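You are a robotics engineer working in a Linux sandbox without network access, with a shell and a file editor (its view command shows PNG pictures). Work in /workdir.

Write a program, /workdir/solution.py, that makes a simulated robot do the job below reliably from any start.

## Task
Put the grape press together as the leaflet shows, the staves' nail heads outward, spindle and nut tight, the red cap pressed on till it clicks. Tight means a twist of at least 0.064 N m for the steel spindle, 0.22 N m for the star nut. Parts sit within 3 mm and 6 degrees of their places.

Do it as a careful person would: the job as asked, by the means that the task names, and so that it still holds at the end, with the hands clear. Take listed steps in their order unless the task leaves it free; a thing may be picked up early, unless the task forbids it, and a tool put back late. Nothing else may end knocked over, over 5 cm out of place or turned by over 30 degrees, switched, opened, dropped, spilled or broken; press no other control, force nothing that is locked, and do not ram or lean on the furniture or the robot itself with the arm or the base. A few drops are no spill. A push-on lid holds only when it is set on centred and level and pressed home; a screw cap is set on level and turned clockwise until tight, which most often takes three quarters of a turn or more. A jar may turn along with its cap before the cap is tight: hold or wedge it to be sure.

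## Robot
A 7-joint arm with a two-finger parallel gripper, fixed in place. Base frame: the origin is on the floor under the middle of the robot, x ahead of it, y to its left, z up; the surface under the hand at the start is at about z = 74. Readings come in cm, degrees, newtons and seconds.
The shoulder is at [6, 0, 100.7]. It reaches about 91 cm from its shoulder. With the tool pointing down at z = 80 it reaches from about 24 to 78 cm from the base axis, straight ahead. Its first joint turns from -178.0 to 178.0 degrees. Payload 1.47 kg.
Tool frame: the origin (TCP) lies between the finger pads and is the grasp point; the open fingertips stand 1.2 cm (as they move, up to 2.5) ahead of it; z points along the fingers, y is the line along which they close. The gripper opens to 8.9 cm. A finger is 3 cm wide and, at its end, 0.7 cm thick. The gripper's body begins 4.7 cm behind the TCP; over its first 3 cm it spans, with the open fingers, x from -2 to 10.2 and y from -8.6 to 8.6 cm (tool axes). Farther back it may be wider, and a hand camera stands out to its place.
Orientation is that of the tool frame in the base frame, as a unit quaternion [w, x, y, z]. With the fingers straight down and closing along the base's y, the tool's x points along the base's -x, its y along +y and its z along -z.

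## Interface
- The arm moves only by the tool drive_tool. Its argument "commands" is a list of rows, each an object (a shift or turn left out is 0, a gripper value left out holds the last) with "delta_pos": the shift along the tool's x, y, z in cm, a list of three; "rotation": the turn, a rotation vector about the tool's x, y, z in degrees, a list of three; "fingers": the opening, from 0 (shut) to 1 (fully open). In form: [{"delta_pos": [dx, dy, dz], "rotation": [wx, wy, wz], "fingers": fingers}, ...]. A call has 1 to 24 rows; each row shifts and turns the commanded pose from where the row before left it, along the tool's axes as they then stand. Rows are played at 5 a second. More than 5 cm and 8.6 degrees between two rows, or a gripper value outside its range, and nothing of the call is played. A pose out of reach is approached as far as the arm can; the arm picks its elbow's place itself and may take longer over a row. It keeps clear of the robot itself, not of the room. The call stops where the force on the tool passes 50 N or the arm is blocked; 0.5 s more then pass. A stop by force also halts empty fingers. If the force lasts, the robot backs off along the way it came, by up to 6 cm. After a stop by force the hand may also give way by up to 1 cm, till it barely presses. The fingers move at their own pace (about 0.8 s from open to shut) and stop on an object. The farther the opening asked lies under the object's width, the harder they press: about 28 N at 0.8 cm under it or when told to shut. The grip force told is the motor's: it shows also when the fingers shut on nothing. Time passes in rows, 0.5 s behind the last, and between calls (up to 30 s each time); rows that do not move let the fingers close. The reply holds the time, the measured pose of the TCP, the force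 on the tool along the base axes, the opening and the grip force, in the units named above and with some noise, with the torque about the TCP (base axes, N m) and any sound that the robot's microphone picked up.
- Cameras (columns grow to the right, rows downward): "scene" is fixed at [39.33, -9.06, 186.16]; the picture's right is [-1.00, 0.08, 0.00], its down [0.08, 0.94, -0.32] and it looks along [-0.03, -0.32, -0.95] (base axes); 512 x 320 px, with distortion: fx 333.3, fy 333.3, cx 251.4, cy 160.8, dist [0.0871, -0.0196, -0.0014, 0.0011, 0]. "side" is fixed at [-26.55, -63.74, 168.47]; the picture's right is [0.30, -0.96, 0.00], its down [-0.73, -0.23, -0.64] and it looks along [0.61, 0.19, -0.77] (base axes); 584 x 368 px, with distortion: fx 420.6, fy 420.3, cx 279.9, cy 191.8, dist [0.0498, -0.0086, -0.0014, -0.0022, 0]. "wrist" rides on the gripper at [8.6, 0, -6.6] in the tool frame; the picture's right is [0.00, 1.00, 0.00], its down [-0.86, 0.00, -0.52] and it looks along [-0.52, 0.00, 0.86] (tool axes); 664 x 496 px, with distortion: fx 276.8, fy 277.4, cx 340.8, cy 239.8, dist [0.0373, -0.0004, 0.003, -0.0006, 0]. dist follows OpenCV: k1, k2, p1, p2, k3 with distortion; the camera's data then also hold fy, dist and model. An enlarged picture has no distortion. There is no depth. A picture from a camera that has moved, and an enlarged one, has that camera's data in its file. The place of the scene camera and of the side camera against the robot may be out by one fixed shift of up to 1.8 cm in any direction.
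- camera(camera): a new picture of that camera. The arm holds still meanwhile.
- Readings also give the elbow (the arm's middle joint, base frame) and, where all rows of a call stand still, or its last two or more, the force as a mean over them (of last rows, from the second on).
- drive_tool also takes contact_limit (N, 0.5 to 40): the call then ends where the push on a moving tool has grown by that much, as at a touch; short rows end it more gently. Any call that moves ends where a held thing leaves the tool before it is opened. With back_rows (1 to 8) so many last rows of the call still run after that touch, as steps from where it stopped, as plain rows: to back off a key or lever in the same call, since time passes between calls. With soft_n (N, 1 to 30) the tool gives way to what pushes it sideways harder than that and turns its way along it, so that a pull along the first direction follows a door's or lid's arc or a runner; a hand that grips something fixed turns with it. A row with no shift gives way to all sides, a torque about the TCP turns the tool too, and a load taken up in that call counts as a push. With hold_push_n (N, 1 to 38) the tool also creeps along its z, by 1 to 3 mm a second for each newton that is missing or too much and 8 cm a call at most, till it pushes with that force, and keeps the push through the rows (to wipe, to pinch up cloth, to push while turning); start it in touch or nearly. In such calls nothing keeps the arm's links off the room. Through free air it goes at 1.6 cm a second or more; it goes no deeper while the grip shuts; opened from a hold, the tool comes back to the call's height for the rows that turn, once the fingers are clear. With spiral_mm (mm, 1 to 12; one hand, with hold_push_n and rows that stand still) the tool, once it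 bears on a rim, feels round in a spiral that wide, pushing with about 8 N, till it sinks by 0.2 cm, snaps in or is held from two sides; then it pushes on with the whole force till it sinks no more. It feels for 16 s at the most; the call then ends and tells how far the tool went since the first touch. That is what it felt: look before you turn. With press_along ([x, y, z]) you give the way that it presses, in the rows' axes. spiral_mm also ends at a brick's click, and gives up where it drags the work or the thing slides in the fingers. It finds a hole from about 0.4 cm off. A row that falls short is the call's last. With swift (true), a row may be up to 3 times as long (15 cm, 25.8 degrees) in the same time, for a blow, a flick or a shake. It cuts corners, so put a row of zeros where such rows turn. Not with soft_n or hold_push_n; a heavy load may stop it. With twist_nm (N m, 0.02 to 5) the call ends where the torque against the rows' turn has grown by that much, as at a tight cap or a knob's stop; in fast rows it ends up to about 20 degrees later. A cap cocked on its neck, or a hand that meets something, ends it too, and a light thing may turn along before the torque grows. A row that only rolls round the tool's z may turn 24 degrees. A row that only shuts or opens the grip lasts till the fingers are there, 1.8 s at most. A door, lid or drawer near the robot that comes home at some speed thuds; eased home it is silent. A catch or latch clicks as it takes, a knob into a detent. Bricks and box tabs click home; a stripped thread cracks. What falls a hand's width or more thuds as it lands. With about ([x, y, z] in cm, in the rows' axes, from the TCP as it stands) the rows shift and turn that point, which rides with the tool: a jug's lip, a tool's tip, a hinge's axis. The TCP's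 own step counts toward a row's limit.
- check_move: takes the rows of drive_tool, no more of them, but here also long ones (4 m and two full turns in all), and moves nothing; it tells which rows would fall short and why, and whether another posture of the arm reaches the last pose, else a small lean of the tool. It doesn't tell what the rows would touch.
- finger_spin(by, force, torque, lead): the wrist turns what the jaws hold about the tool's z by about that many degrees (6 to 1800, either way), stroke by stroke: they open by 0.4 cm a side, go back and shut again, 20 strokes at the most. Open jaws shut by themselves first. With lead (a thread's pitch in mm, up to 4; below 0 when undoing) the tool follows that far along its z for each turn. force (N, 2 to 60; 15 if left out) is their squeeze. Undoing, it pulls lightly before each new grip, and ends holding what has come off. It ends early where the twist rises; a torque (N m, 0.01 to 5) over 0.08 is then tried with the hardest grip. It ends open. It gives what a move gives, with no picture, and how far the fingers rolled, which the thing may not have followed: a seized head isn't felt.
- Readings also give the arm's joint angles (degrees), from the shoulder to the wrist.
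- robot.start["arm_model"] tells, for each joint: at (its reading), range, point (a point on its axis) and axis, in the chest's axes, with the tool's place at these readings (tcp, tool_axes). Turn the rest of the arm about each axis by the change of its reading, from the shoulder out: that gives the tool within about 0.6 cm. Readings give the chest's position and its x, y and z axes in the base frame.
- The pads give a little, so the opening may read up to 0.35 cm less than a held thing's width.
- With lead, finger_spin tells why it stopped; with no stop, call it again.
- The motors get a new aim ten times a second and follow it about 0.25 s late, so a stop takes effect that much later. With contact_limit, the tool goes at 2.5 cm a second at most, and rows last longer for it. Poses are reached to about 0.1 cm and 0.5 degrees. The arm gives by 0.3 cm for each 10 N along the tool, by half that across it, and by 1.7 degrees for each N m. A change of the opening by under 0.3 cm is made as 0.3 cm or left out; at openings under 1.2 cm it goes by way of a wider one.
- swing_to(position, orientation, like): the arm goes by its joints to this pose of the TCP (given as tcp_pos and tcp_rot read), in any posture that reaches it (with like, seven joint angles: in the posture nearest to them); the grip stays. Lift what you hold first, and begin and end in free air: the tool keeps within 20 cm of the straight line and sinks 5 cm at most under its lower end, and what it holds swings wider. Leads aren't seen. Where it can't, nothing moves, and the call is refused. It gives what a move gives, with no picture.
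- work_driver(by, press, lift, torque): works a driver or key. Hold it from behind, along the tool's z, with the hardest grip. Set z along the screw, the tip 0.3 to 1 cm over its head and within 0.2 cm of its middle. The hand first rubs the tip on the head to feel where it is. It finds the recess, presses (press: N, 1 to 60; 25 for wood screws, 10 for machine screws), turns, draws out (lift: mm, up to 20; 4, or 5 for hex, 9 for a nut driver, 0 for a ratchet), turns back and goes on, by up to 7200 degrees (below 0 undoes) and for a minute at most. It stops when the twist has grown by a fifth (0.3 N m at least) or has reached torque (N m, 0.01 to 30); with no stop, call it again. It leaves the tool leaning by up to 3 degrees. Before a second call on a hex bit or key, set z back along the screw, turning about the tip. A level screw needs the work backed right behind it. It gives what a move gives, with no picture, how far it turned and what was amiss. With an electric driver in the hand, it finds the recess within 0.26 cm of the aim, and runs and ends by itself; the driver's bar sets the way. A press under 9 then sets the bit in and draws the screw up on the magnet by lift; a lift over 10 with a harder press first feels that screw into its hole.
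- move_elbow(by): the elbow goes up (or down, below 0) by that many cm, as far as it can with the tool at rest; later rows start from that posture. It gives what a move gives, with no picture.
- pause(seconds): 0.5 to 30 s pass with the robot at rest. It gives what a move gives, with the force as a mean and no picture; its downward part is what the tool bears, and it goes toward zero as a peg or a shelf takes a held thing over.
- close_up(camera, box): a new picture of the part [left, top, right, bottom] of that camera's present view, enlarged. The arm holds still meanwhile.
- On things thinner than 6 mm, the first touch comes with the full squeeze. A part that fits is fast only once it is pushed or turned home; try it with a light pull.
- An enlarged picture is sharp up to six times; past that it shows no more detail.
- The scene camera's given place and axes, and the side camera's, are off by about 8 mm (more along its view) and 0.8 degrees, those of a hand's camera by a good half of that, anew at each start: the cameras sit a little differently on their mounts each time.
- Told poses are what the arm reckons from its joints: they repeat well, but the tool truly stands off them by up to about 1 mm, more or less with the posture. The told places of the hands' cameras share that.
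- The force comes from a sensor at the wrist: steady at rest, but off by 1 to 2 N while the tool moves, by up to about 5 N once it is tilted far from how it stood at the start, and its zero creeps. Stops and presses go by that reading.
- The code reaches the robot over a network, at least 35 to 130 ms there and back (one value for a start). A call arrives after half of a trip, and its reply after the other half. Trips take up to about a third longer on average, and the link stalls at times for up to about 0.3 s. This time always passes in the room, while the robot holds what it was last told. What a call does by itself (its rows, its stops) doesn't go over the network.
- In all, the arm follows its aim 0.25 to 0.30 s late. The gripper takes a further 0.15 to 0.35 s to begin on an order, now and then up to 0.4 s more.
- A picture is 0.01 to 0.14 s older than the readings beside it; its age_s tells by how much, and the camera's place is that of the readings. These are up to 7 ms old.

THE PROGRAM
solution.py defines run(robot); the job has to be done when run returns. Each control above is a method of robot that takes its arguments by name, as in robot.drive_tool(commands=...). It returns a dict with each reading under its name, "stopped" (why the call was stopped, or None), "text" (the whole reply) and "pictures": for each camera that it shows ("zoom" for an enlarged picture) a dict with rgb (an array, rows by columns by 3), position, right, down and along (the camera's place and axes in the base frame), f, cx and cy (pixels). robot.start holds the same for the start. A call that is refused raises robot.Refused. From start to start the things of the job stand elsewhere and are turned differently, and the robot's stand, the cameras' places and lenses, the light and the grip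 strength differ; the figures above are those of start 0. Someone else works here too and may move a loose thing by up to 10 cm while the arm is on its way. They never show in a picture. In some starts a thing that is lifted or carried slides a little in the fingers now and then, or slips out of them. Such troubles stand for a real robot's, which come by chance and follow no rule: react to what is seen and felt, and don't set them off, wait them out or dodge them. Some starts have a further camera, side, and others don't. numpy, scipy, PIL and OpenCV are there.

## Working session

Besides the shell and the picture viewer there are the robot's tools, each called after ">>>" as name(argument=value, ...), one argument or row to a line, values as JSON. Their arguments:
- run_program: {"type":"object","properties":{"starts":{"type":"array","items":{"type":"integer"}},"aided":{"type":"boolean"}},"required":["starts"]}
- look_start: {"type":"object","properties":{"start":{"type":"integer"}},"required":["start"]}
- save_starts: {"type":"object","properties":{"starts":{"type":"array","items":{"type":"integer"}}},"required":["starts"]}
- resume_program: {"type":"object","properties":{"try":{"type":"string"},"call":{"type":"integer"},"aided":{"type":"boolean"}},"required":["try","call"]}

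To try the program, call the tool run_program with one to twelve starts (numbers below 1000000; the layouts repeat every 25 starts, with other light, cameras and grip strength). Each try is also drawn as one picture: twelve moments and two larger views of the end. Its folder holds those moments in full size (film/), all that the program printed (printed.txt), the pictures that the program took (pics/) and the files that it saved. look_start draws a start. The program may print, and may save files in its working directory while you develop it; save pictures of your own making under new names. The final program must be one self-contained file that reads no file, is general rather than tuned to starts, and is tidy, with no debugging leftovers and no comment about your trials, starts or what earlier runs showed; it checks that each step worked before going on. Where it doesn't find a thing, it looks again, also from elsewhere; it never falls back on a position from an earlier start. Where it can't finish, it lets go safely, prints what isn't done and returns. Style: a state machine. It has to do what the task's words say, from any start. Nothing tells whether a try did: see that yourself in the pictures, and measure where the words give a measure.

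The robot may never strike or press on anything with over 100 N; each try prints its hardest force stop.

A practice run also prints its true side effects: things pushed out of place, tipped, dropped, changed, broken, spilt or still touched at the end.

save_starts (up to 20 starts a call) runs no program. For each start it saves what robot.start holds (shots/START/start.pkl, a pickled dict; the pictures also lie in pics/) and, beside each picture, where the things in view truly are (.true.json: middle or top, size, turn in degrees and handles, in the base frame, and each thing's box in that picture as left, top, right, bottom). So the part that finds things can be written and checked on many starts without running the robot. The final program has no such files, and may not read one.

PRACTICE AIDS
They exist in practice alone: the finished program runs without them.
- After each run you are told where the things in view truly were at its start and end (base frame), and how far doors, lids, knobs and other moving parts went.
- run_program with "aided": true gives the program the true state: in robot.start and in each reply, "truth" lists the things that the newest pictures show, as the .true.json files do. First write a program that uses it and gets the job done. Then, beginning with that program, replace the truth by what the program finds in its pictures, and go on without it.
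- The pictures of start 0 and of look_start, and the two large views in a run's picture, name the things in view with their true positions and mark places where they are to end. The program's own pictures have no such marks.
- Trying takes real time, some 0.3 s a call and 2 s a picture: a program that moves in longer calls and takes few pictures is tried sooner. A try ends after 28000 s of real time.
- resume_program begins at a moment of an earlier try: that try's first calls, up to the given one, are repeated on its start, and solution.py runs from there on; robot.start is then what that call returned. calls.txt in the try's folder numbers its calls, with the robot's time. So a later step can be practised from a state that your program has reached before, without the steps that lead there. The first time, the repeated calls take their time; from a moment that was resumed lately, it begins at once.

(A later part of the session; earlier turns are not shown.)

```bash
cd /workdir/dev; cat p0_head.py p2_parts.py
```

```text
"""Assembles the grape press, step by step as its leaflet shows.

Lengths are in cm, angles in degrees, poses are 4x4 matrices in the base frame.
"""
from itertools import product

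import cv2
import numpy as np
from scipy import ndimage
from scipy.optimize import least_squares
from scipy.spatial import ConvexHull, KDTree
from scipy.spatial.transform import Rotation

TABLE = 74.0


# ---------------------------------------------------------------- poses

def pose(p=(0, 0, 0), R=np.eye(3)):
    T = np.eye(4)
    T[:3, :3], T[:3, 3] = R, p
    return T


def shift(x=0.0, y=0.0, z=0.0):
    return pose((x, y, z))


def turn(x=0.0, y=0.0, z=0.0):
    return pose(R=Rotation.from_rotvec([x, y, z], degrees=True).as_matrix())


def flat(x, y, z, yaw=0.0):
    """The pose of a thing that stands upright."""
    return shift(x, y, z) @ turn(z=yaw)


def nudge(d):
    """A small motion from three shifts and a rotation vector."""
    return pose(d[:3], Rotation.from_rotvec(d[3:6], degrees=True).as_matrix())


def inv(T):
    return pose(-T[:3, :3].T @ T[:3, 3], T[:3, :3].T)


def apply(T, P):
    return np.asarray(P, float) @ T[:3, :3].T + T[:3, 3]


def rotvec(T):
    return Rotation.from_matrix(T[:3, :3]).as_rotvec(degrees=True)


def yaw_of(T):
    return np.degrees(np.arctan2(T[1, 0] - T[0, 1], T[0, 0] + T[1, 1]))


def tilt_of(T):
    return np.degrees(np.arccos(np.clip(T[2, 2], -1, 1)))


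def wrap(a, period=360.0):
    return (a + period / 2) % period - period / 2


def unit(v):
    return v / np.maximum(np.linalg.norm(v, axis=-1, keepdims=True), 1e-12)


DOWN = turn(y=180)


# ---------------------------------------------------------------- the things of the job

def tip(width):
    """How far the fingertips stand ahead of the TCP at an opening."""
    return np.sqrt(5.5 ** 2 - (width / 2 - 0.9) ** 2) - 2.99


def hand_boxes(width):
    """The hand and wrist as boxes (x0, x1, y0, y1, z0, z1) in the tool frame."""
    w, t = width / 2, tip(width)
    finger = [(1.5, 0.7, t - 0.8, t), (1.5, 1.45, t - 7, t - 0.75), (1.2, 2.4, -7, t - 4.4),
              (1.0, 3.5, -7.5, t - 5.2), (0.9, min(5.3, 8.7 - w), -10, t - 5.85)]
    return np.array([(-x, x, *sorted((s * w, s * (w + u))), z0, z1) for x, u, z0, z1 in finger for s in (-1, 1)] + [
        (-2.1, 3.3, -5.2, 5.2, -16, -4.6), (-2.8, 3.3, -5.2, 5.2, -16, -7), (-5.5, -2, -1.7, 1.7, -11.7, -7.8),
        (7.3, 10.9, -1.4, 1.4, -9.5, -5.8), (3, 9, -1.8, 1.8, -16, -9.7), (-5, 5, -5, 5, -36, -14)])


def hand_mesh(width):
    """What the wrist camera sees of the hand, a little larger than it is."""
    return Mesh([], [box(*b[:4] + (-0.1, 0.1, -0.03, 0.03), max(b[4], -8), b[5] + 0.1) for b in hand_boxes(width)[:11]])


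def pinch(point, closing, width, depths, tilts=range(-180, 180, 10), cost=0.0, asides=(0, -0.9, 0.9)):
    """Grips that close along a level axis of a thing, as (tool pose in its frame, width, cost).

    The point lies on the pads, one of the depths behind the fingertips and one of the asides from
    their middle. At tilt 0 the fingers point down the thing's z; the first depth is the best.
    """
    grips = []
    for side in (0, 180):
        for tilt in tilts:
            for k, depth in enumerate(depths):
                for aside in asides:
                    G = (flat(*point, closing - 90 + side) @ turn(y=tilt) @ DOWN
                         @ shift(aside, 0, depth - tip(width)))
                    grips.append((G, width, cost + abs(tilt) / 40 + 0.5 * k + abs(aside)))
    return grips


def nip(point, width, cost, tilts=range(20, 61, 10)):
    """Slanting grips along x with a corner of the pads, for a thin thing that lies flat."""
    return pinch(point, 0, width, [0.25], [sign * tilt for tilt in tilts for sign in (-1, 1)], cost, (-1.22, 1.22))


def loosened(grips):
    """The grips turned askew: good enough to move a thing to a better place, though it may turn in the fingers."""
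    return [(G @ shift(z=tip(width) - 0.5) @ skew @ shift(z=0.5 - tip(wide)), wide, cost + abs(a) / 20)
            for G, width, cost in grips[::3] for a in (-28, -15, 15, 28)
            for skew, span in ((turn(z=a), 3.0), (turn(x=a), 1.6))
            for wide in [(width + span * np.sin(np.radians(abs(a)))) / np.cos(np.radians(a))] if wide < 8]


class Kind:
    """A sort of thing: its coloured solids, the turns that leave it the same and the grips that hold it.

    It can lie in so many `ways`. `nails` are the places of dark nail heads on the face that looks along -y.
    """

    def __init__(self, name, skins, grips=(), fold=1, flips=None, blank=(), ways=1, nails=()):
        self.name, self.grips, self.colour, self.nails = name, list(grips), skins[-1][0], nails
        self.skins = [(colour, Mesh(solids)) for colour, solids in skins]
        self.mesh = Mesh([solid for _, solids in skins for solid in solids], blank)
        self.dots, self.centre = self.mesh.dots(), self.mesh.centre()
        self.bounds = np.c_[self.mesh.V.min(0), self.mesh.V.max(0)].reshape(1, 6)
        self.radius = np.linalg.norm(self.mesh.V - self.centre, axis=1).max()
        self.round = fold == 0
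        self.same = [turn(z=a) for a in np.arange(0, 360, 360 / (fold or 18))]
        if flips is not None:
            self.same += [S @ shift(z=flips) @ turn(x=180) for S in self.same]
        self.rests = [self.resting(np.array([0, 0, -1.0]))] if ways == 1 else self.find_rests()[:ways]

    def resting(self, down):
        """The pose on the level z = 0, its middle over the origin, with that direction down."""
        axis = np.cross(down, (0, 0, -1))
        angle = np.degrees(np.arccos(np.clip(-down[2], -1, 1)))
        T = turn(*(unit(axis) * angle)) if np.linalg.norm(axis) > 1e-6 else turn(x=angle)
        return shift(*-apply(T, self.centre)[:2], -apply(T, self.mesh.V)[:, 2].min()) @ T

    def find_rests(self):
        """The different ways in which it can lie on a level, upright first and then the lowest."""
        planes = ConvexHull(self.mesh.V).equations
        normals, heights = planes[:, :3], -(planes[:, :3] @ self.centre + planes[:, 3])
        feet = self.centre + normals * heights[:, None]
        steady = (feet @ normals.T + planes[:, 3]).max(1) < 1e-5
        downs = []
        for n in normals[steady][np.argsort(normals[steady, 2])]:
            if all(max(n @ S[:3, :3] @ d for S in self.same) < 0.97 for d in downs):
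                downs.append(n)
        rests = [self.resting(n) for n in downs]
        return rests[:1] + sorted(rests[1:], key=lambda T: apply(T, self.centre)[2])

    def settled(self, T, level):
        """The resting pose on a level that is most like a pose."""
        rest = max((R @ S for R in self.rests for S in self.same), key=lambda R: R[2, :3] @ T[2, :3])
        return flat(*apply(T, self.centre)[:2], level, yaw_of(T @ inv(rest))) @ rest

    def offset(self, T, goal):
        """How far a pose is from a goal, in cm and degrees, and the like goal that is nearest."""
        if self.round:
            likes = [goal @ S @ turn(z=yaw_of(inv(goal @ S) @ T)) for S in self.same[::18]]
        else:
            likes = [goal @ S for S in self.same]
        angles = [np.linalg.norm(rotvec(inv(G) @ T)) for G in likes]
        G = likes[int(np.argmin(angles))]
        return np.linalg.norm(apply(T, self.centre) - apply(G, self.centre)), min(angles), G


def around(solid, count, phase=0.0):
    return [moved(solid, turn(z=phase + 360 * k / count)) for k in range(count)]


def tube(outer, inner, z0, z1, n=36, phase=0.0):
    return lathe([(outer, z0), (outer, z1), (inner, z1), (inner, z0)], n, phase, hollow=True)


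def stave_solid(foot=0.0):
    sections = [(foot, 1.39, -0.55), (7.2, 1.39, -0.55), (7.22, 1.39, -0.25), (8.5, 1.39, -0.25), (8.8, 1.21, 0.0)]
    return loft([level(rect(-x, x, y, 0.55), z) for z, x, y in sections])


def pan_kind():
    def ten_sided(profile):
        return lathe([(a / np.cos(np.pi / 10), z) for a, z in profile], 10, hollow=True)

    def wedge(inset, z):
        return level([(5.4, inset - 0.244), (6.565, inset - 0.623), (6.565, 0.623 - inset), (5.4, 0.244 - inset)], z)

    lug, hole = rect(8.5, 11.75, -1.3, 1.3), rect(9.85, 11.15, -0.65, 0.65)
    red = [tube(9.19, 8.665, 6.3, 8.18, 24, 7.5), tube(8.6, 0.53, 6.4, 7.0, 24, 7.5),
           ten_sided([(5.19, 6.9), (5.19, 8.44), (5.04, 8.6), (4.77, 8.6), (4.77, 6.9)]),
           ten_sided([(6.74, 6.9), (6.74, 8.6), (6.52, 8.6), (6.37, 8.44), (6.37, 6.9)]),
           loft([level(lug, 4.1), level(lug, 6.05), level(hole, 6.05), level(hole, 4.1)], capped=False),
           *around(loft([wedge(0, 6.9), wedge(0, 8.44), wedge(0.15, 8.6)]), 10)]
    base = [box(-9.93, 19.74, -9.76, 9.76, 0, 1.0), moved(tube(2.75, 2.41, 0.95, 1.68, 32), shift(15.97)),
            *around(moved(lathe([(0.5, 1.5), (0.5, 2.1)], 12), shift(10.97)), 4, 45)]
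    legs = around(loft([level(rect(9, 10.4, -0.9, 0.9), 1.2), level(rect(6.5, 8.5, -0.9, 0.9), 6.4)]), 4, 45)
    grips = [grip for a in (-90, -54, 54, 90)
             for grip in pinch((*circle(5.755, 1, a)[0], 8.1), a, 1.97, [0.4], (0,), abs(a) / 100, (0,))]
    return Kind("pan", [("wood", base), ("red", red)], grips, blank=legs)


def rack_kind(slots):
    """The rack, with staves in the given slots."""
    return Kind("rack", [("wood", [box(-5.5, 5.5, -17, 12, 0, 2.05)] + [moved(stave_solid(1.2), S) for S in slots])])


def board_kind():
    arc = np.radians(np.linspace(1.7, 178.3, 19))
    outline = np.vstack([5.07 * np.c_[np.cos(arc), np.sin(arc)], [(-1.25, 0.15), (-1.25, 1.26), (1.25, 1.26), (1.25, 0.15)]])
    solids = [prism(outline, 0, 1.13), box(-1.98, 1.98, 1.6, 3.0, 1.11, 7.98)]
    grips = pinch((0, 2.3, 7.2), 0, 3.96, [0.8]) + pinch((0, 2.3, 7.2), 90, 1.4, [0.8], cost=0.6)
    return Kind("pressing board", [("oak", solids)], grips + pinch((0, 2.3, 5.5), 0, 3.96, [0.6], cost=2), ways=3)


def spout_kind():
    peg = loft([level(rect(-r, r, -r, r), z) for r, z in ((0.42, -1.75), (0.6, -1.55), (0.6, 0.05))])
    solids = [box(-1, 4.6, -1.25, 1.25, 0, 0.29), peg, *around(box(-2.8, 2.8, 1.01, 1.25, 0.28, 1.46), 2)]
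    solids[2:] = [moved(wall, shift(1.8)) for wall in solids[2:]]
    grips = (pinch((3.1, 0, 0.75), 90, 2.5, [0.7, 0.35], cost=0.2) + pinch((1.9, 0, 0.75), 90, 2.5, [0.7, 0.35])
             + pinch((1.8, 0, 0.5), 0, 5.6, [0.6, 0.25, -0.1], cost=1.5) + pinch((0.3, 0, 0.75), 90, 2.5, [0.6], cost=1.0)
             + [(shift(2.9, side * 0.9, 0.73) @ turn(x=-side * 90) @ G, width, cost)
                for side in (-1, 1) for G, width, cost in pinch((0, 0, 0), 90, 1.46, [0.5], range(-40, 41, 10), 2.5)])
    spout = Kind("spout", [("grey", solids)], grips, ways=6)
    spout.rests.insert(1, spout.resting(np.array([0, 0, -1.0])))  # set down on its peg, it tips into the first rest
    return spout


SLOTS = [flat(x, y, 0.8) for y in (-10, -5, 0, 5, 10) for x in (-2.5, 2.5)]
PAN = pan_kind()
RACK = rack_kind([])
STAND = Kind("stand", [("wood", [lathe([(3.0, 0), (3.0, 1.63)]), lathe([(1.2, 1.6), (1.2, 4.53)], 24)])], fold=0)
LEAFLET = Kind("leaflet", [("paper", [
    loft([level(rect(x, x + 8, 15.5 * u - 0.5, 22 - 5 * u), 27.5 * u) for u in np.linspace(0, 1, 5)]) for x in range(-24, 24, 8)])])
SPINDLE = Kind("spindle", [("grey", [lathe([(0.42, 0), (0.5, 0.1), (0.5, 1.0), (0.6, 1.02), (0.6, 10.05)], 20),
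                                     lathe([(0.59, 10.0), (0.59, 15.05), (0.48, 15.2)], 20)])],
               pinch((0, 0, 12.2), 0, 1.2, [1.5], (0,)) + pinch((0, 0, 13.6), 0, 1.2, [1.0], cost=1.0)
               + [grip for z in (9.5, 7.0, 12.0, 4.5, 2.5) for cost in [2.5 + abs(z - 9) / 4]
                  for grip in pinch((0, 0, z), 0, 1.2, [0.4, 0.25], (-100, -90, -80, 80, 90, 100), cost)
                  + nip((0, 0, z), 1.2, cost + 0.5, (*range(20, 71, 10), *range(110, 161, 10)))], fold=0, ways=2)
GRID = Kind("drain grid", [("white", [lathe([(4.7, 0), (4.7, 1.6)], 48), tube(1.1, 0.65, 1.55, 3.4, 24)])],
            pinch((0, 0, 2.8), 0, 2.2, [0.55, 0.3], range(-180, 180, 6)), fold=0, ways=3)
STAVE = Kind("stave", [("oak", [stave_solid()])],
             pinch((0, 0.15, 8.0), 90, 0.8, [0.45]) + pinch((0, 0.05, 7.7), 0, 2.78, [0.7, 0.35], cost=2.0)
             + nip((0, 0, 6.6), 2.78, 2.5) + nip((0, 0.15, 7.7), 2.78, 2.6) + nip((0, -0.05, 7.5), 2.78, 2.6)
             + [grip for z in (6.0, 4.0, 1.1) for grip in pinch((0, 0, z), 0, 2.78, [0.5], cost=4.2 - z / 4)]
             + [grip for z in (5.8, 4.4, 3.0, 1.5) for cost in [1.5 + abs(z - 4.4) / 3]
                for grip in pinch((0, 0, z), 0, 2.78, [0.33], (-90, 90), cost) + nip((0, 0, z), 2.78, cost + 1, (*range(30, 81, 10), 105, 120))]
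             + [grip for z in (6.0, 1.0) for grip in pinch((0, 0, z), 90, 1.1, [0.7], cost=4.2 - z / 4)],
             ways=5, nails=[(0, -0.56, 2.85), (0, -0.56, 5.88)])
HOOP = Kind("hoop", [("black", [tube(6.7, 6.4, 0, 1.38, 48), *around(box(6.5, 9.36, -0.49, 0.49, 0.1, 1.28), 2)])],
            pinch((8.4, 0, 0.7), 90, 1.0, [0.45, 0.2], range(-40, 41, 10)), fold=2, flips=1.38)
BOARD = board_kind()
PLATE = Kind("thrust plate", [("red", [lathe([(2.79, 0), (2.79, 1.0), (0.78, 1.0), (0.66, 0.88), (0.66, 0)], 40, hollow=True)])],
             pinch((0, 0, 0.6), 0, 5.55, [0.42, 0.15], range(-50, 51, 10)), fold=0, flips=1.0)
NUT = Kind("star nut", [("black", [tube(1.39, 0.64, 0, 2.0, 32), *around(box(1, 2.63, -0.49, 0.49, 0.65, 1.87), 4)])],
           pinch((0, 0, 1.25), 0, 5.4, [0.7, 0.35]), fold=4, ways=4)
CAP = Kind("cap", [("red", [lathe([(1.09, 0), (1.09, 1.39), (0.7, 1.8)], 32)])],
           pinch((0, 0, 0.85), 0, 2.18, [0.55, 0.25]), fold=0, ways=3)
CUP = Kind("cup", [("blue", [lathe([(2.3, 0), (2.69, 2.43), (2.8, 4.42), (2.47, 4.42), (2.0, 0.3)], hollow=True),
                             lathe([(2.1, 0.02), (2.1, 0.3)], 12)])],
           pinch((0, 0, 3.4), 0, 5.55, [0.9, 0.4]), fold=0, ways=3)
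SPOUT = spout_kind()
```

```bash
cd /workdir/dev; cat p5_arm.py p7_eyes.py z_dev.py; ps aux | grep python | head
```

```text
# ---------------------------------------------------------------- the arm

FULL_OPENING = 8.9
STRAIGHT_WRIST = 23  # from this outward lean on, a sideways lean would swing the wrist round


class Trouble(Exception):
    """A step did not go as planned."""


class Dropped(Trouble):
    """The thing in the hand has left it."""


class Chain:
    """The arm's joints: where they put the tool, and which angles reach a pose."""

    def __init__(self, start):
        model = start["arm_model"]
        chest = pose(start["chest position"], np.array(start["chest axes"]).T)
        self.zero, self.range = np.array(model["at"]), np.array(model["range"])
        self.points = apply(chest, model["point"])
        self.axes = unit(np.array(model["axis"]) @ chest[:3, :3].T)
        self.tool = chest @ pose(model["tcp"], Rotation.from_matrix(np.array(model["tool_axes"]).T).as_matrix())
        self.shoulder = self.points[0]

    def forward(self, Q):
        """Tool poses, joint places and joint axes for rows of joint angles."""
        T, step = np.tile(np.eye(4), (2, len(Q), 1, 1))
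        places, axes = [], []
        for point, axis, angle in zip(self.points, self.axes, np.radians(Q - self.zero).T):
            places.append(T[:, :3, :3] @ point + T[:, :3, 3])
            axes.append(T[:, :3, :3] @ axis)
            step[:, :3, :3] = Rotation.from_rotvec(angle[:, None] * axis).as_matrix()
            step[:, :3, 3] = point - step[:, :3, :3] @ point
            T = T @ step
        return T @ self.tool, np.stack(places, 1), np.stack(axes, 1)

    def polar(self, T):
        """Bearing, distance, height, outward lean, sideways lean and roll of tool poses."""
        d = T[..., :2, 3] - self.shoulder[:2]
        c, s = np.moveaxis(unit(d), -1, 0)[..., None]
        out, side, up = c * T[..., 0, :3] + s * T[..., 1, :3], c * T[..., 1, :3] - s * T[..., 0, :3], T[..., 2, :3]
        lean = unit(np.stack([out[..., 2], side[..., 2]], -1)) * np.degrees(np.arccos(np.clip(-up[..., 2:], -1, 1)))
        roll = np.degrees(np.arctan2(side[..., 0] + out[..., 1], side[..., 1] - out[..., 0]))
        return np.stack([np.degrees(np.arctan2(d[..., 1], d[..., 0])), np.linalg.norm(d, axis=-1), T[..., 2, 3],
                         lean[..., 0], lean[..., 1], wrap(roll + 180)], -1)

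    def from_polar(self, bearing, distance, height, outward=0.0, sideways=0.0, roll=0.0):
        return (flat(*self.shoulder[:2], height, bearing) @ shift(distance)
                @ turn(sideways, -outward) @ DOWN @ turn(z=roll - 180))

    def distance(self, T):
        return np.linalg.norm(T[..., :2, 3] - self.shoulder[:2], axis=-1)

    def wrist(self, T):
        """Where the forearm ends, from the shoulder, when the arm stretches least."""
        z = T[..., :3, 2]
        W = T[..., :3, 3] - 24.67 * z - self.shoulder
        return W - 7.6 * unit(W - (W * z).sum(-1, keepdims=True) * z)

    def spare(self, T):
        """How much reach is left at tool poses."""
        span = np.linalg.norm(self.wrist(T), axis=-1)
        return np.minimum(64.5 - span, span - 20)

    def forearm(self, T):
        """A frame at the forearm's end, its z towards the raised elbow, and the forearm's box in it."""
        z = T[:3, 2]
        neck = T[:3, 3] - 24.67 * z - self.shoulder
        side = unit(np.cross((0, 0, 1), neck))
        offset = under = unit(np.cross(side, z))
        for _ in range(2):
            W = neck + 7.6 * offset
            span = np.linalg.norm(W)
            angle = np.arccos(np.clip((span ** 2 + 35.1 ** 2 - 29.8 ** 2) / (2 * span * 35.1), -1, 1))
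            up = unit(Rotation.from_rotvec(side * angle).apply(-W))
            across = up - (up @ z) * z
            offset = unit(across * np.sign(across @ under) + 0.1 * under)
        side = unit(np.cross(up, np.cross(side, up)))
        return pose(W + self.shoulder, np.c_[np.cross(side, up), side, up]), np.array([(-6, 6, -7, 7, -5, 30)])

    def solve(self, goals):
        """Joint angles for tool poses, elbow up, and whether each is reached with room to spare."""
        goals = np.array(goals)
        Q = np.array([(p[0], p[1] - 40, 0, 200 - 1.8 * p[1], 0, 60 - p[3], p[5]) for p in map(self.polar, goals)])
        Q[:, 3] = np.maximum(Q[:, 3], 65)
        for _ in range(40):
            T, places, axes = self.forward(Q)
            turned = Rotation.from_matrix(goals[:, :3, :3] @ T[:, :3, :3].transpose(0, 2, 1)).as_rotvec()
            error = np.c_[(goals[:, :3, 3] - T[:, :3, 3]) / 30, turned][..., None]
            Jt = np.concatenate([np.cross(axes, T[:, None, :3, 3] - places) / 30, axes], 2)
            J = Jt.transpose(0, 2, 1)
            Ji = Jt @ np.linalg.inv(J @ Jt + 2e-4 * np.eye(6))
            ease = -np.radians(Q * (0, 0, 0.3, 0, 0.1, 0, 0))[..., None]
            step = (Ji @ (error - J @ ease) + ease)[..., 0]
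            Q += np.degrees(step) * np.minimum(1, 0.35 / np.maximum(np.abs(step).max(1, keepdims=True), 1e-9))
            Q[:, 3] = np.maximum(Q[:, 3], 27)
        within = ((Q > self.range[:, 0] + 8) & (Q < self.range[:, 1] - 8)).all(1)
        return Q, within & (np.linalg.norm(error[..., 0], axis=1) < 0.004)


class Arm:
    """The robot's controls, with the commanded pose (aim), the last readings and the load, as (kind, pose in the hand).

    `excess` is how much higher the readings put the tool than it truly stands.
    """

    def __init__(self, robot):
        self.robot, self.chain, self.mount = robot, Chain(robot.start), MOUNT
        self.heard, self.load, self.excess = [], None, 0.0
        self.read(robot.start)
        self.aim = self.tool

    def read(self, reply):
        self.reply = reply
        self.tool = shift(z=-self.excess) @ pose(reply["tcp_pos"], Rotation.from_quat(np.roll(reply["tcp_rot"], -1)).as_matrix())
        self.force = np.array(reply.get("mean force", reply["ft_force"]), float)
        self.twist, self.width, self.joints = reply["moment"][2], reply["gripper_width"], np.array(reply["joint angles"])
        if reply.get("heard"):
            self.heard.append(str(reply["heard"]))
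        stopped = reply.get("stopped")
        if self.load and stopped and "left the tool" in stopped:
            self.load, self.aim = None, self.tool
            raise Dropped("it slipped out of the fingers")
        return stopped

    def heard_click(self):
        return any("snap" in sound or "click" in sound for sound in self.heard)

    def follow(self, poses, **options):
        """Plays one row for each pose. Returns why the robot stopped early, or None."""
        for first in range(0, len(poses), 24):
            part = [self.aim] + list(poses[first:first + 24])
            steps = [inv(a) @ b for a, b in zip(part, part[1:])]
            rows = [{"delta_pos": s[:3, 3].tolist(), "rotation": rotvec(s).tolist()} for s in steps]
            stopped = self.read(self.robot.drive_tool(commands=rows, **options))
            miss = inv(part[-1]) @ self.tool
            free = not stopped and "hold_push_n" not in options and np.linalg.norm(self.force) < 15
            if free and (np.linalg.norm(miss[:3, 3]) > 2.5 or np.linalg.norm(rotvec(miss)) > 12):
                self.aim = self.tool
                raise Trouble("the arm fell short of its aim")
            self.aim = self.tool if stopped or "hold_push_n" in options else part[-1]
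            if stopped:
                return stopped
        return None

    def line(self, *goals, step=4.5, angle=8.0, **options):
        """Straight moves through the goals, in rows of at most `step` cm and `angle` degrees."""
        poses = [self.aim]
        for goal in goals:
            start = poses[-1]
            way, spin = goal[:3, 3] - start[:3, 3], rotvec(inv(start) @ goal)
            n = int(np.ceil(max(np.linalg.norm(way) / step, np.linalg.norm(spin) / angle, 1e-6)))
            poses += [shift(*(way * k / n)) @ start @ turn(*(spin * k / n)) for k in range(1, n + 1)]
        return self.follow(poses[1:], **options)

    def roll(self, by, angle=22.5, sink=0.0, **options):
        n = int(np.ceil(abs(by) / angle))
        return self.follow([self.aim @ flat(0, 0, sink * k / n, by * k / n) for k in range(1, n + 1)], **options)

    def rest(self, rows=2, **options):
        return self.follow([self.aim] * rows, **options)

    def fingers(self, width):
        self.read(self.robot.drive_tool(commands=[{"fingers": float(np.clip(width / FULL_OPENING, 0, 1))}]))

    def raise_elbow(self):
        if abs(self.joints[2]) > 25:
            self.read(self.robot.move_elbow(by=20))

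    def twisted(self):
        """Whether the elbow or the wrist has swung round into a posture that is not planned for."""
        return abs(self.joints[2]) > 70 or abs(self.joints[4]) > 115

    def untwist(self):
        """Takes up the usual posture again, high over the table, where shoulder and wrist are straight and turn freely."""
        high = self.chain.from_polar(self.chain.polar(self.aim)[0], 62, TABLE + 37, 53)
        rows = int((high[2, 3] - self.aim[2, 3]) / 4)
        if rows > 0:
            self.read(self.robot.drive_tool(commands=[{"delta_pos": (4 * self.aim[2, :3]).tolist()}] * rows))
        for like in (self.joints, self.chain.solve([high])[0][0]):
            self.aim = self.tool
            self.read(self.robot.swing_to(position=high[:3, 3].tolist(), like=like.tolist(),
                                          orientation=np.roll(Rotation.from_matrix(high[:3, :3]).as_quat(), 1).tolist()))
        self.aim = self.tool

    def settle(self):
        """Lets the arm come to rest in free air, and counts further moves from where it really is."""
        self.rest(1)
        self.aim = self.tool

    def picture(self):
        self.settle()
        return View(self.robot.camera(camera="wrist")["pictures"]["wrist"], self.tool[:3, 3], self.mount, self.width)




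# ---------------------------------------------------------------- keeping the world in step with the pictures

ROUND_FAR = ((0, 55), (-28, 55), (28, 55))
ROUND_NEAR = ((22, 40), (-22, 40))
ROUND_WIDE = ((-55, 50), (55, 50))


class Eyes:
    """Moves the wrist camera about, and finds and follows things in its pictures."""

    def __init__(self, arm, world):
        self.arm, self.world, self.tone = arm, world, None

    def travel(self, goal):
        """Goes to a tool pose over everything that is in the way."""
        arm = self.arm
        for again in (False, True):
            stopped = arm.line(*self.world.route(arm.aim, goal, arm.width, arm.load))
            if stopped:
                raise Trouble(f"the arm did not get through ({stopped})")
            arm.raise_elbow()
            if again or not arm.twisted():
                break
            arm.untwist()

    def look(self):
        return classify(self.arm.picture(), self.tone)

    def overview(self, bearing, stops):
        """Pictures of the table from high up, at bearings and distances round the shoulder."""
        views = []
        for aside, distance in stops:
            self.travel(self.arm.chain.from_polar(bearing + aside, distance, TABLE + 38, 31))
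            views.append(self.arm.picture())
        if self.tone is None:
            self.tone = table_tone(views)
        return [classify(view, self.tone) for view in views]

    def inspect(self, point, rolls=(-75, 75), away=13.0):
        """Pictures of a place from several sides."""
        views = []
        for roll in sorted(rolls, key=lambda r: abs(r - self.arm.joints[6])):
            self.travel(self.world.vantage(point, roll, self.arm.width, away))
            views.append(self.look())
        return views

    def covers(self, kind, T, *skip):
        load = self.arm.load
        return self.world.covers(kind, T, *skip) + ([(load[0].mesh, self.arm.tool @ load[1])] if load else [])

    def shape(self, thing):
        """The kind to search for: the rack is known by the staves that stand in it."""
        if thing is self.world.rack:
            return rack_kind(SLOTS if thing.local is None else [stave.local for stave in self.world.riders(thing)])
        return thing.kind

    def seeds(self, thing, search, near=None):
        """Places on the table where the pictures show a thing's colour and no known thing accounts for it."""
        kind = search.kind
        return [p for p in search.seeds(TABLE + min(apply(kind.rests[0], kind.centre)[2], 4))
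                if self.world.on_table(p) > 0.5 and (near is None or np.linalg.norm((p - near)[:2]) < 14)
                and all(np.linalg.norm((p - q)[:2]) > 3 for q in thing.barren)]

    def searcher(self, thing, views):
        others = self.world.known(thing, *self.world.riders(thing))
        return Search(self.shape(thing), views, [(other.kind, other.pose) for other in others])

    def search(self, thing, views, ways=1, near=None):
        """The pose that the pictures bear out best, among the first ways in which the thing can lie, or None."""
        world, search = self.world, self.searcher(thing, views)
        kind, best = search.kind, (0.75, None)
        found = [f for p in self.seeds(thing, search, near)[:6] for f in search.around(
            (p[0], p[1], world.level(p) if thing in world.parts else TABLE), kind.rests[:ways], 0.7 * kind.radius + 1)]
        for score, T in sorted(found, key=lambda f: -f[0])[:2 + len(kind.rests[:ways])]:
            shown = [view for view, _ in search.best_views(apply(T, kind.centre))]
            covers = self.covers(kind, T, thing, *world.riders(thing))
            T, share = fit_pose(kind.mesh, T, shown, (1, 1, 0.05, 0.1, 0.1, 5), WIDE, covers)
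            if score > 0.2 and score + share > best[0]:
                best = score + share, T
        return best[1]

    def make_out(self, thing, search, places):
        """The pose of a part that may lie at any slant near one of the places; None if no pose is borne out."""
        kind, world, random = thing.kind, self.world, np.random.default_rng(0)
        fellows = [other.middle for other in world.known(thing) if other.kind is kind]

        def rate(T, bonus=0.0, sigma=(0.6, 0.6, 0.5, 10, 10, 10)):
            views = [view for view, _ in search.best_views(apply(T, kind.centre))]
            covers = self.covers(kind, T, thing)
            T, share = fit_pose(kind.mesh, T, views, sigma, (0.9, 0.7) + WIDE + FINE[-1:], covers)
            taken = any(np.linalg.norm(apply(T, kind.centre) - p) < 1 for p in fellows)
            sunk = max(world.sunk(apply(T, kind.mesh.V)) - 0.2, 0)
            colour = search.match([T], 0)[0][0]
            marks = nail_score(kind, T, views, covers) + thread_score(kind, T, views, covers)
            return share + 0.4 * colour + 0.15 * marks + bonus - taken - 0.4 * sunk, T

        rated = [] if thing.local is None else [rate(thing.pose, 0.12 if thing.base else 0.0)]
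        for p in places:
            rated += [rate(T) for _, T in search.around((p[0], p[1], world.level(p)), kind.rests, 3.0)[:6]]
            rated += [rate(T) for T in search.anyhow(p, 4.5, world.points(thing), 24)]
        middle = shift(*kind.bounds.reshape(3, 2).mean(1))
        for size in (1.0, 1.0, 0.6, 0.4):
            for T in leaders(kind, rated, 3):
                jolts = [nudge(size * random.normal(0, (0.5, 0.5, 0.5, 14, 14, 14))) for _ in range(5)]
                rated += [rate(T @ middle @ J @ inv(middle)) for J in jolts + [turn(x=180), turn(y=180), turn(z=180)]]
        for T in leaders(kind, rated, 3):
            rated.append(rate(kind.settled(T, world.level(apply(T, kind.centre))), 0.06, (0.6, 0.6, 0.03, 0.2, 0.2, 10)))
        merit, T = max(rated, key=lambda f: f[0], default=(0, None))
        return T if merit > 0.85 else None

    def refit(self, thing, views, sigma, reaches, T=None, frame=None):
        """A thing's pose after fitting it to the pictures, and whether they really show it there."""
        T, kind = thing.pose if T is None else T, thing.kind
        covers = self.covers(kind, T, thing)
        T, share = fit_pose(kind.mesh, T, views, sigma, reaches, covers, frame)
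        colour = max(colour_share(kind, T, view, covers) for view in views)
        return T, share if colour > 0.25 or share > 0.7 else 0.0

    def follow(self, base, views, sigma=(0.5, 0.5, 0.03, 0.05, 0.05, 2)):
        """Refits the pan, the rack or the stand with what stands firmly in it. False if it is not there."""
        riders = [thing for thing in self.world.riders(base) if base is not self.world.pan or thing.kind is SPINDLE]
        mesh = base.kind.mesh.joined([(thing.kind.mesh, thing.local) for thing in riders])
        covers = self.covers(base.kind, base.pose, base, *riders)
        for reaches in (FINE, WIDE + FINE[-1:]):
            T, share = fit_pose(mesh, base.pose, views, sigma, reaches, covers, base.pose)
            if share > (0.62 if reaches is FINE else 0.45):
                base.put(flat(*T[:2, 3], TABLE, yaw_of(T)))
                return True
        return False

    def held(self, view, in_doubt):
        """Where the load is in the hand, allowing for a slide or a swing between the pads; None if it is not seen."""
        kind, start = self.arm.load[0], view.tool @ self.arm.load[1]
        pads = view.tool @ shift(z=tip(self.arm.width) - 0.6)
        T, share = fit_pose(kind.mesh, start, [view], (0.25, 0.03, 0.1, 0.7, 3, 0.7), FINE, frame=pads)
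        if share < (0.55 if in_doubt else 0.35):
            down, best = -pads[2, :3] * (1, 0, 1), share
            for slide, swing in product(np.arange(0, 2.5, 0.45), (0, -10, 10, -22, 22, -35, 35)):
                frame = pads @ turn(y=swing)
                U, other = fit_pose(kind.mesh, frame @ shift(*slide * down) @ inv(pads) @ start, [view],
                                    (0.4, 0.03, 0.3, 1, 6, 1), WIDE + FINE[-1:], frame=frame)
                x, y, z = apply(inv(pads) @ U, kind.dots).T
                gripped = np.abs(y[(np.abs(x) < 1.4) & (z < 0.1)]).max(initial=0) > self.arm.width / 2 - 0.1
                merit = other - 0.12 - 0.1 * np.linalg.norm((inv(pads) @ U @ inv(start) @ pads)[:3, 3]) - 0.002 * abs(swing)
                if gripped and merit > best:
                    T, share, best = U, other, merit
        return inv(view.tool) @ T if share > 0.25 else None


# ================================================================ development wrapper
import pickle as _pk, time as _tm, traceback as _tb
np.set_printoptions(precision=2, suppress=True, linewidth=220)
STOP_AT = __STOP__
SCRIPT = __SCRIPT__
_LOG = []
def _log(*a):
    with open("log.txt", "a") as f: print(*a, file=f)
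def _snap(job):
    w = job.world; names = {id(w.pan): 0, id(w.rack): 2, id(w.stand): 3}
    return dict(things=[(t.local, None if t.base is None else names[id(t.base)]) for t in (w.pan, w.leaflet, w.rack, w.stand, *w.parts)],
                outline=w.outline, mount=job.arm.mount, tone=job.eyes.tone, load=job.arm.load and (job.arm.load[0].name, job.arm.load[1]),
                thing=None if job.thing is None else ([w.pan, w.leaflet, w.rack, w.stand, *w.parts].index(job.thing)), done=[w.parts.index(t) for t in job.done])
def _mesh_name(m):
    for k in (PAN, RACK, STAND, SPINDLE, GRID, STAVE, HOOP, BOARD, PLATE, NUT, CAP, CUP, SPOUT):
        if m is k.mesh: return k.name
        if m.solids[0] is k.mesh.solids[0]: return k.name + "+"
    return "rack*"
def run(robot):
    global fit_pose, colour_share
    t0 = _tm.time(); job = Job(robot); arm = job.arm; cur = ["", 0]
    fit0, col0 = fit_pose, colour_share
    def fit(mesh, T, views, sigma, reaches, covers=(), frame=None):
        U, s = fit0(mesh, T, views, sigma, reaches, covers, frame)
        if cur[0] not in ("survey", "calibrate", "gauge", "identify"):
            c = mesh.centre(); F = pose(R=frame[:3, :3]) if frame is not None else np.eye(4)
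            _log("      fit", _mesh_name(mesh), "r%.2f" % reaches[0], "s%.2f" % s, (apply(U, c) - apply(T, c)) @ F[:3, :3], rotvec(inv(F) @ U @ inv(T) @ F).round(1))
        return U, s
    def col(*a):
        s = col0(*a)
        if s < 0.6: _log("      colour %.2f" % s)
        return s
    fit_pose, colour_share = fit, col
    read0, pic0 = arm.read, arm.picture
    def read(reply):
        if reply.get("stopped") or reply.get("heard"):
            _log("      stop", str(reply.get("stopped"))[:110], reply.get("heard", ""), np.array(reply["tcp_pos"]), "F", reply["ft_force"], "M", reply["moment"], "w", reply["gripper_width"])
        elif cur[0] == "screw_nut" and abs(reply["moment"][2]) > 0.06: _log("      M", reply["moment"][2], reply["joint angles"][6], reply["gripper_width"])
        if "short" in reply.get("text", ""): _log("      text", reply["text"][:300].replace("\n", " "))
        return read0(reply)
    def picture():
        v = pic0(); cur[1] += 1
        _log("      pic", cur[1], "err", (arm.tool - arm.aim)[:3, 3], "q", arm.joints.round().astype(int))
        with open("meta.pkl", "ab") as f:
            _pk.dump(dict(_snap(job), n=cur[1], state=cur[0], tool=v.tool, width=arm.width, lens=(v.f, v.c, v.dist), png=cv2.imencode(".png", v.rgb)[1]), f)
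        return v
    arm.read, arm.picture = read, picture
    _pk.dump({k: v for k, v in robot.start.items() if k != "pictures"} | {"pictures": {"scene": {k: v for k, v in robot.start["pictures"]["scene"].items() if k != "rgb"}}}, open("start.pkl", "wb"))
    rng = np.random.default_rng(int(abs(robot.start["tcp_pos"][0] * 100) + robot.start["pictures"]["wrist"]["rgb"].sum()) % 100000)
    out0, lead0 = job.eyes.make_out, leaders; rated = []
    def lead(kind, R, count):
        if isinstance(R, list): rated[:] = [R]
        return lead0(kind, R, count)
    def make_out(thing, search, places):
        c = cur[0]; cur[0] = "identify"; rated.clear(); T = out0(thing, search, places); cur[0] = c
        if rated: _log("      out", thing.kind.name, *["%.2f %s %s" % ([m for m, X in rated[0] if X is U][0], apply(U, thing.kind.centre).round(1), -U[2, :3]) for U in lead0(thing.kind, rated[0], 2)])
        return T
    globals()["leaders"], job.eyes.make_out = lead, make_out
    pending = {}
    def inject():
        leave = job.seated_tool()
        R = [arm.aim] + job.world.route(arm.aim, shift(z=max(job.world.lift(leave, arm.width, job.world.points(), arm.load), job.seat.mouth + 2)) @ leave, arm.width, arm.load)
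        L = rng.uniform(2, 20); P = []
        for a, b in zip(R, R[1:]):
            d = np.linalg.norm((b - a)[:3, 3])
            if d >= L: P.append(shift(*(b - a)[:3, 3] * L / d) @ a); break
            P.append(b); L -= d
        arm.line(*P); arm.line(arm.aim @ turn(*rng.normal(0, 3, 3)))
        _log("      INJECT", arm.load[0].name, (arm.aim - job.plan.take)[:3, 3].round(1))
        arm.load = None; arm.fingers(job.plan.width + 1.5)
        raise Dropped("injected")
    state = job.survey
    while state:
        if SCRIPT and job.steps and not pending:
            job.steps = [job.steps[abs(k) - 1] for k in SCRIPT]; pending = {id(s): k < 0 for s, k in zip(job.steps, SCRIPT)}
        if SCRIPT and state == job.let_go and job.steps and not arm.load and len(job.done) < len(job.steps):
            _log("   GAVE UP", job.steps.pop(len(job.done)).kind.name); job.setbacks = job.moves = 0; state = job.choose
            job.thing.failures = 99
        if state == job.carry and job.steps and pending.get(id(job.steps[len(job.done)])) and job.thing.kind is job.steps[len(job.done)].kind:
            pending[id(job.steps[len(job.done)])] = False; state = inject
        cur[0] = state.__name__
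        extra = ""
        if cur[0] == "approach":
            extra = f"{job.thing.kind.name} w{job.plan.width:.1f}{'~' * job.plan.loose} o{job.plan.opening:.1f} take {arm.chain.polar(job.plan.take).round()} leave {arm.chain.polar(job.plan.leave).round()} -> {job.seat.base.kind.name if job.seat.base else 'table%d' % tilt_of(job.plan.target)}"
        if cur[0] in ("release", "feel", "start_thread") and arm.load:
            extra = f"{(arm.tool - job.seated_tool())[:3, 3]} F {arm.force}"
        if cur[0] == "identify": extra = f"excess {arm.excess:.2f}"; print(extra)
        if cur[0] == "lower": extra = f"{job.aside}" if job.aside.any() else ""
        if cur[0] == "carry": extra = f"w {arm.width} F {arm.force}"
        _log(f"{arm.reply['t']:.0f}/{_tm.time() - t0:.0f} [{len(job.done)}] {cur[0]}", extra)
        if cur[0] == STOP_AT or STOP_AT == len(job.done): break
        try:
            state = state()
        except (Trouble, robot.Refused) as trouble:
            _log("   TROUBLE", trouble); state = job.troubled(state, trouble)
        except Exception:
            _log(_tb.format_exc()); print(_tb.format_exc()[-600:]); break
    _pk.dump(_snap(job), open("end.pkl", "wb"))
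    print("done", len(job.done), "t", arm.reply["t"], "real", round(_tm.time() - t0))
agent     8579  0.0  0.0   7696  3212 ?        S    07:51   0:00 timeout 570 python t37.py 0 1 2 3 4 5 6
agent     8689  0.0  0.0   4320  2628 ?        S    07:55   0:00 grep python
```

```bash
cd /workdir/dev; pkill -f t37.py; python cases.py; cat dv.py | head -60; ls ../runs | tail -40
```

```text
0 029_start75 53 rack xyz [10.6  5.7  1.7] z [0.26 0.96 0.05] y [ 0.03  0.04 -1.  ] polar [-31.  66.] head az -29
1 029_start75 150 rack xyz [-11.9  -6.2   0.7] z [-0.67  0.74  0.06] y [-0.16 -0.07 -0.98] polar [-9. 65.] head az 6
2 029_start77 128 rack xyz [ 8.9 -2.3  0.6] z [-0.01 -1.   -0.  ] y [ 0. -0.  1.] polar [21. 54.] head az 169
3 029_start77 137 rack xyz [6.8 2.3 2.4] z [-0.98  0.1   0.17] y [0.17 0.01 0.98] polar [22. 59.] head az 72
4 029_start77 150 rack xyz [-2.5  5.7  6.7] z [-0.05 -0.02 -1.  ] y [ 0.   -1.    0.02] polar [29. 65.] head az 91
5 029_start78 89 rack xyz [-9.2 -1.2  1.5] z [-0.93 -0.23 -0.28] y [-0.29 -0.    0.96] polar [76. 71.] head az 56
6 029_start78 129 rack xyz [ 7.4 18.   0.5] z [-0.5   0.87 -0.  ] y [-0. -0. -1.] polar [56. 77.] head az 2
7 029_start81 52 rack xyz [ 7.4 -2.6  0.5] z [0.09 1.   0.  ] y [ 0.  0. -1.] polar [24. 50.] head az -29
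8 029_start81 78 rack xyz [11.2 -8.8  0.5] z [0.97 0.25 0.  ] y [ 0. -0. -1.] polar [22. 43.] head az -97
9 029_start83 152 rack xyz [ 1.5 -8.6  2.6] z [1.  0.1 0. ] y [ 0. -0. -1.] polar [30. 49.] head az -116
10 029_start83 163 rack xyz [-10.9  -4.2   0.6] z [-0.99 -0.11  0.  ] y [0. 0. 1.] polar [38. 60.] head az 56
11 029_start83 174 rack xyz [-7.4 -4.8  1.6] z [-0.03 -1.    0.  ] y [ 0. -0. -1.] polar [36. 57.] head az 141
12 029_start84 78 rack xyz [10.5  3.7  1.3] z [ 0.89 -0.43  0.16] y [ 0.18  0.   -0.98] polar [71. 64.] head az -143
13 029_start84 89 rack xyz [10.6 -1.6  1.3] z [ 0.98 -0.06  0.21] y [-0.21  0.02  0.98] polar [73. 60.] head az -123
import sys,pickle,os
D='/workdir/dev/'
for _f in sorted(os.listdir(D)):
    if _f[0]=='p' and _f[1].isdigit() and _f.endswith('.py'): exec(compile(open(D+_f).read(),D+_f,'exec'))
from mont import mont
np.set_printoptions(precision=3,suppress=True,linewidth=200)
def load(run,mount=MOUNT):
    S=pickle.load(open(f'/workdir/runs/{run}/shots.pkl','rb'))
    V=[View(s[1],s[2],mount) for s in S]
    if run.startswith('020'):
        st=pickle.load(open(f'/workdir/shots/{run[9:]}/start.pkl','rb')); off=Rotation.from_quat(np.roll(st['tcp_rot'],-1)).as_matrix().T@(np.array(st['pictures']['wrist']['position'])-st['tcp_pos'])
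        V=[View(s[1],np.array(s[1]['position'])-v.tool[:3,:3]@off,mount) for s,v in zip(S,V)]
    for v,s in zip(V,S): v.name=s[0]
    return V
def overlay(v,items,k=1,crop=None,covers=()):
    im=cv2.resize(v.rgb,None,fx=k,fy=k,interpolation=cv2.INTER_CUBIC)
    for mesh,T in items:
        t=Trace(v,mesh,inv(v.cam)@T,covers,most=1500)
        for u,a in zip(t.uv,t.along):
            p=(u+0.5)*k-0.5
            cv2.line(im,tuple(np.int32((p-a*k*0.7)*16)),tuple(np.int32((p+a*k*0.7)*16)),(0,255,255),1,cv2.LINE_AA,4)
    return im
def fit_shape(build,par,free,groups,mount_sigma=0,reaches=(.4,.3,.2,.12,.08,.05,.04,.04),verbose=True,psig=(1,1,0,0,0,5)):
    """groups: list of dict(views, T, name); build(name,par)->Mesh"""
    from scipy.optimize import least_squares
    ng=len(groups); x=np.zeros(len(free)+6*ng+6)
    sig=np.r_[[0.3]*len(free),np.concatenate([g.get('sig',psig) for g in groups]),np.ones(6)*mount_sigma]
    fr=np.nonzero(sig)[0]
    def state(x):
        p=dict(par); p.update({k:par[k]+x[i] for i,k in enumerate(free)})
        out=[];cache={}
        for gi,g in enumerate(groups):
            if g['name'] not in cache: cache[g['name']]=build(g['name'],p)
            m=cache[g['name']]; T=g['T']@nudge(x[len(free)+6*gi:])
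            for v in g['views']: out.append((v,m,inv(v.cam@nudge(x[-6:]))@T))
        return p,out
    for reach in reaches:
        tr=[Trace(*e,most=800).search(reach) for e in state(x)[1]]
        def err(x):
            o=[]
            for t,(v,m,T) in zip(tr,state(x)[1]):
                t.P=m.V[t.E[:,0]]*(1-t.t)+m.V[t.E[:,1]]*t.t; o.append(t.errors(T))
            return np.concatenate(o)
        e=err(x); J=np.stack([(err(x+1e-3*(np.arange(len(x))==i))-e)/1e-3 for i in fr],1)
        wt=np.concatenate([t.weight for t in tr]); wd=np.concatenate([np.full(len(t.weight),max(.8,t.reach/3)) for t in tr]); st=np.zeros(len(fr))
        for _ in range(6):
            w=.15*wt/(1+((e+J@st)/wd)**2)**2/wd**2
            H=J.T@(J*w[:,None])+np.diag(sig[fr]**-2.); st=-np.linalg.solve(H,J.T@(w*e)+x[fr]/sig[fr]**2)
        x[fr]+=st
    sp=np.zeros(len(x)); sp[fr]=np.sqrt(np.diag(np.linalg.inv(H)))
    e=err(x); p=state(x)[0]
    if verbose:
        print('inl',np.mean((abs(e)<1.2)&(wt>0)),'med',np.median(abs(e[wt>0])))
        print({k:(round(float(p[k]),3),round(float(sp[i]),3)) for i,k in enumerate(free)})
    Ts=[g['T']@nudge(x[len(free)+6*gi:]) for gi,g in enumerate(groups)]
    if verbose:
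        for T in Ts: print(T[:3,3],round(yaw_of(T),2),round(tilt_of(T),2))
        if mount_sigma: print('mount',x[-6:],sp[-6:])
    return p,Ts,x[-6:]
def ortho(v,T,x0,x1,y0,y1,res=40,grid=1):
023_start0
023_start1
023_start10
023_start11
023_start2
023_start3
023_start5
023_start6
023_start7
023_start8
023_start9
024_start11
024_start2
024_start3
024_start6
024_start7
024_start8
025_start25
025_start28
025_start29
025_start32
025_start34
025_start36
026_start50
026_start51
026_start52
026_start55
026_start56
026_start60
027_start60
028_start51
028_start60
028_start79
028_start82
029_start75
029_start77
029_start78
029_start81
029_start83
029_start84
```

View /workdir/tmp/m.png

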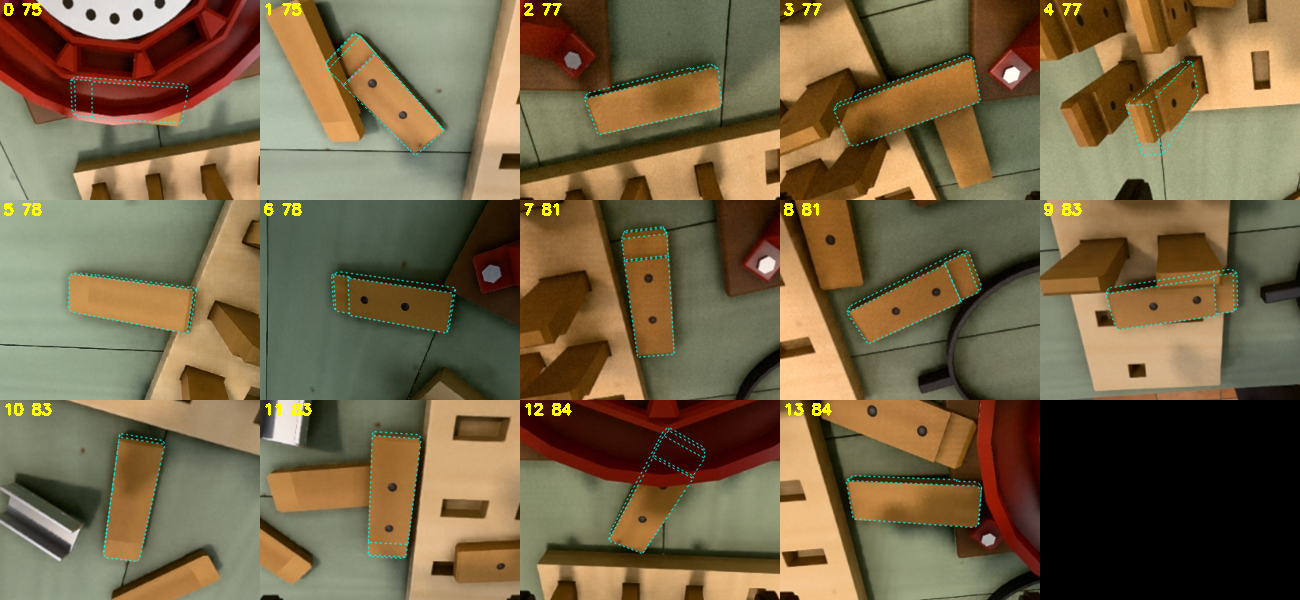

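```bash
cd /workdir/runs; for d in 02[1-9]_*; do if [ -f $d/log.txt ]; then n=$(grep -c "left the tool\|no longer between" $d/log.txt); last=$(grep -E "^[0-9]+/" $d/log.txt | tail -1 | cut -c1-40); echo "$d slips=$n $last $(grep -B40 'left the tool' $d/log.txt | grep -E 'approach|left the tool' | awk '/approach/{k=$2" "$4} /left/{printf "%s; ", k}')"; fi; done
```

```text
021_start0 slips=0 47/142 [0] choose  
021_start1 slips=0 49/141 [0] choose  
021_start10 slips=0 48/144 [0] choose  
021_start11 slips=0 47/138 [0] choose  
021_start3 slips=0 46/140 [0] choose  
021_start6 slips=0 49/143 [0] choose  
021_start7 slips=0 49/144 [0] choose  
021_start9 slips=0 47/142 [0] choose  
022_start1 slips=0 175/148 [0] report  
022_start4 slips=0 1216/1515 [20] report  
022_start9 slips=0 725/838 [13] report  
023_start0 slips=1 463/594 [5] report  [4] stave; 
023_start1 slips=0 1210/1673 [20] report  
023_start10 slips=3 486/574 [0] report  [0] spindle; [0] spindle; [0] spindle; 
023_start11 slips=1 1128/1560 [19] report  [1] drain; 
023_start2 slips=0 975/1391 [19] report  
023_start3 slips=0 1090/1549 [20] report  
023_start5 slips=0 1084/1621 [20] report  
023_start6 slips=0 937/1398 [19] report  
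023_start7 slips=1 945/1387 [16] report  [16] star; 
023_start8 slips=0 1045/1571 [20] report  
023_start9 slips=1 1178/1699 [20] report  ; 
024_start11 slips=0 1324/1570 [6] report  
024_start2 slips=0 1242/1455 [6] report  
024_start3 slips=0 1657/1841 [5] report  
024_start6 slips=0 1270/1482 [7] report  
024_start7 slips=1 1289/1429 [6] report  [0] spout; 
024_start8 slips=0 1392/1566 [6] report  
025_start25 slips=0 3482/4705 [7] report  
025_start28 slips=0 1000/1269 [2] report  
025_start29 slips=0 1471/1761 [5] report  
025_start32 slips=0 376/562 [0] report  
025_start34 slips=0 310/462 [0] report  
025_start36 slips=1 3761/4832 [8] report  [5] thrust; 
026_start50 slips=1 1255/1688 [20] report  [2] stave; 
026_start51 slips=0 1415/1821 [20] report  
026_start52 slips=0 1142/1602 [20] report  
026_start55 slips=0 1181/1628 [20] report  
026_start56 slips=0 1100/1643 [20] report  
026_start60 slips=0 1314/1887 [20] report  
028_start51 slips=0 51/43 [0] identify excess 0.40 
028_start60 slips=0 54/44 [0] identify excess 0.00 
028_start79 slips=0 52/46 [0] identify excess -0.05 
028_start82 slips=0 60/49 [0] identify excess -0.03 
029_start75 slips=2 1880/2226 [5] report  ; [3] stave; 
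029_start77 slips=2 1651/2055 [5] report  [2] stave; [2] stave; 
029_start78 slips=0 1412/1803 [6] report  
029_start81 slips=0 1220/1571 [6] report  
029_start83 slips=3 1942/2337 [5] report  [1] drain; [2] stave; [4] stave; 
029_start84 slips=1 1126/1471 [6] report  [1] drain; 
```

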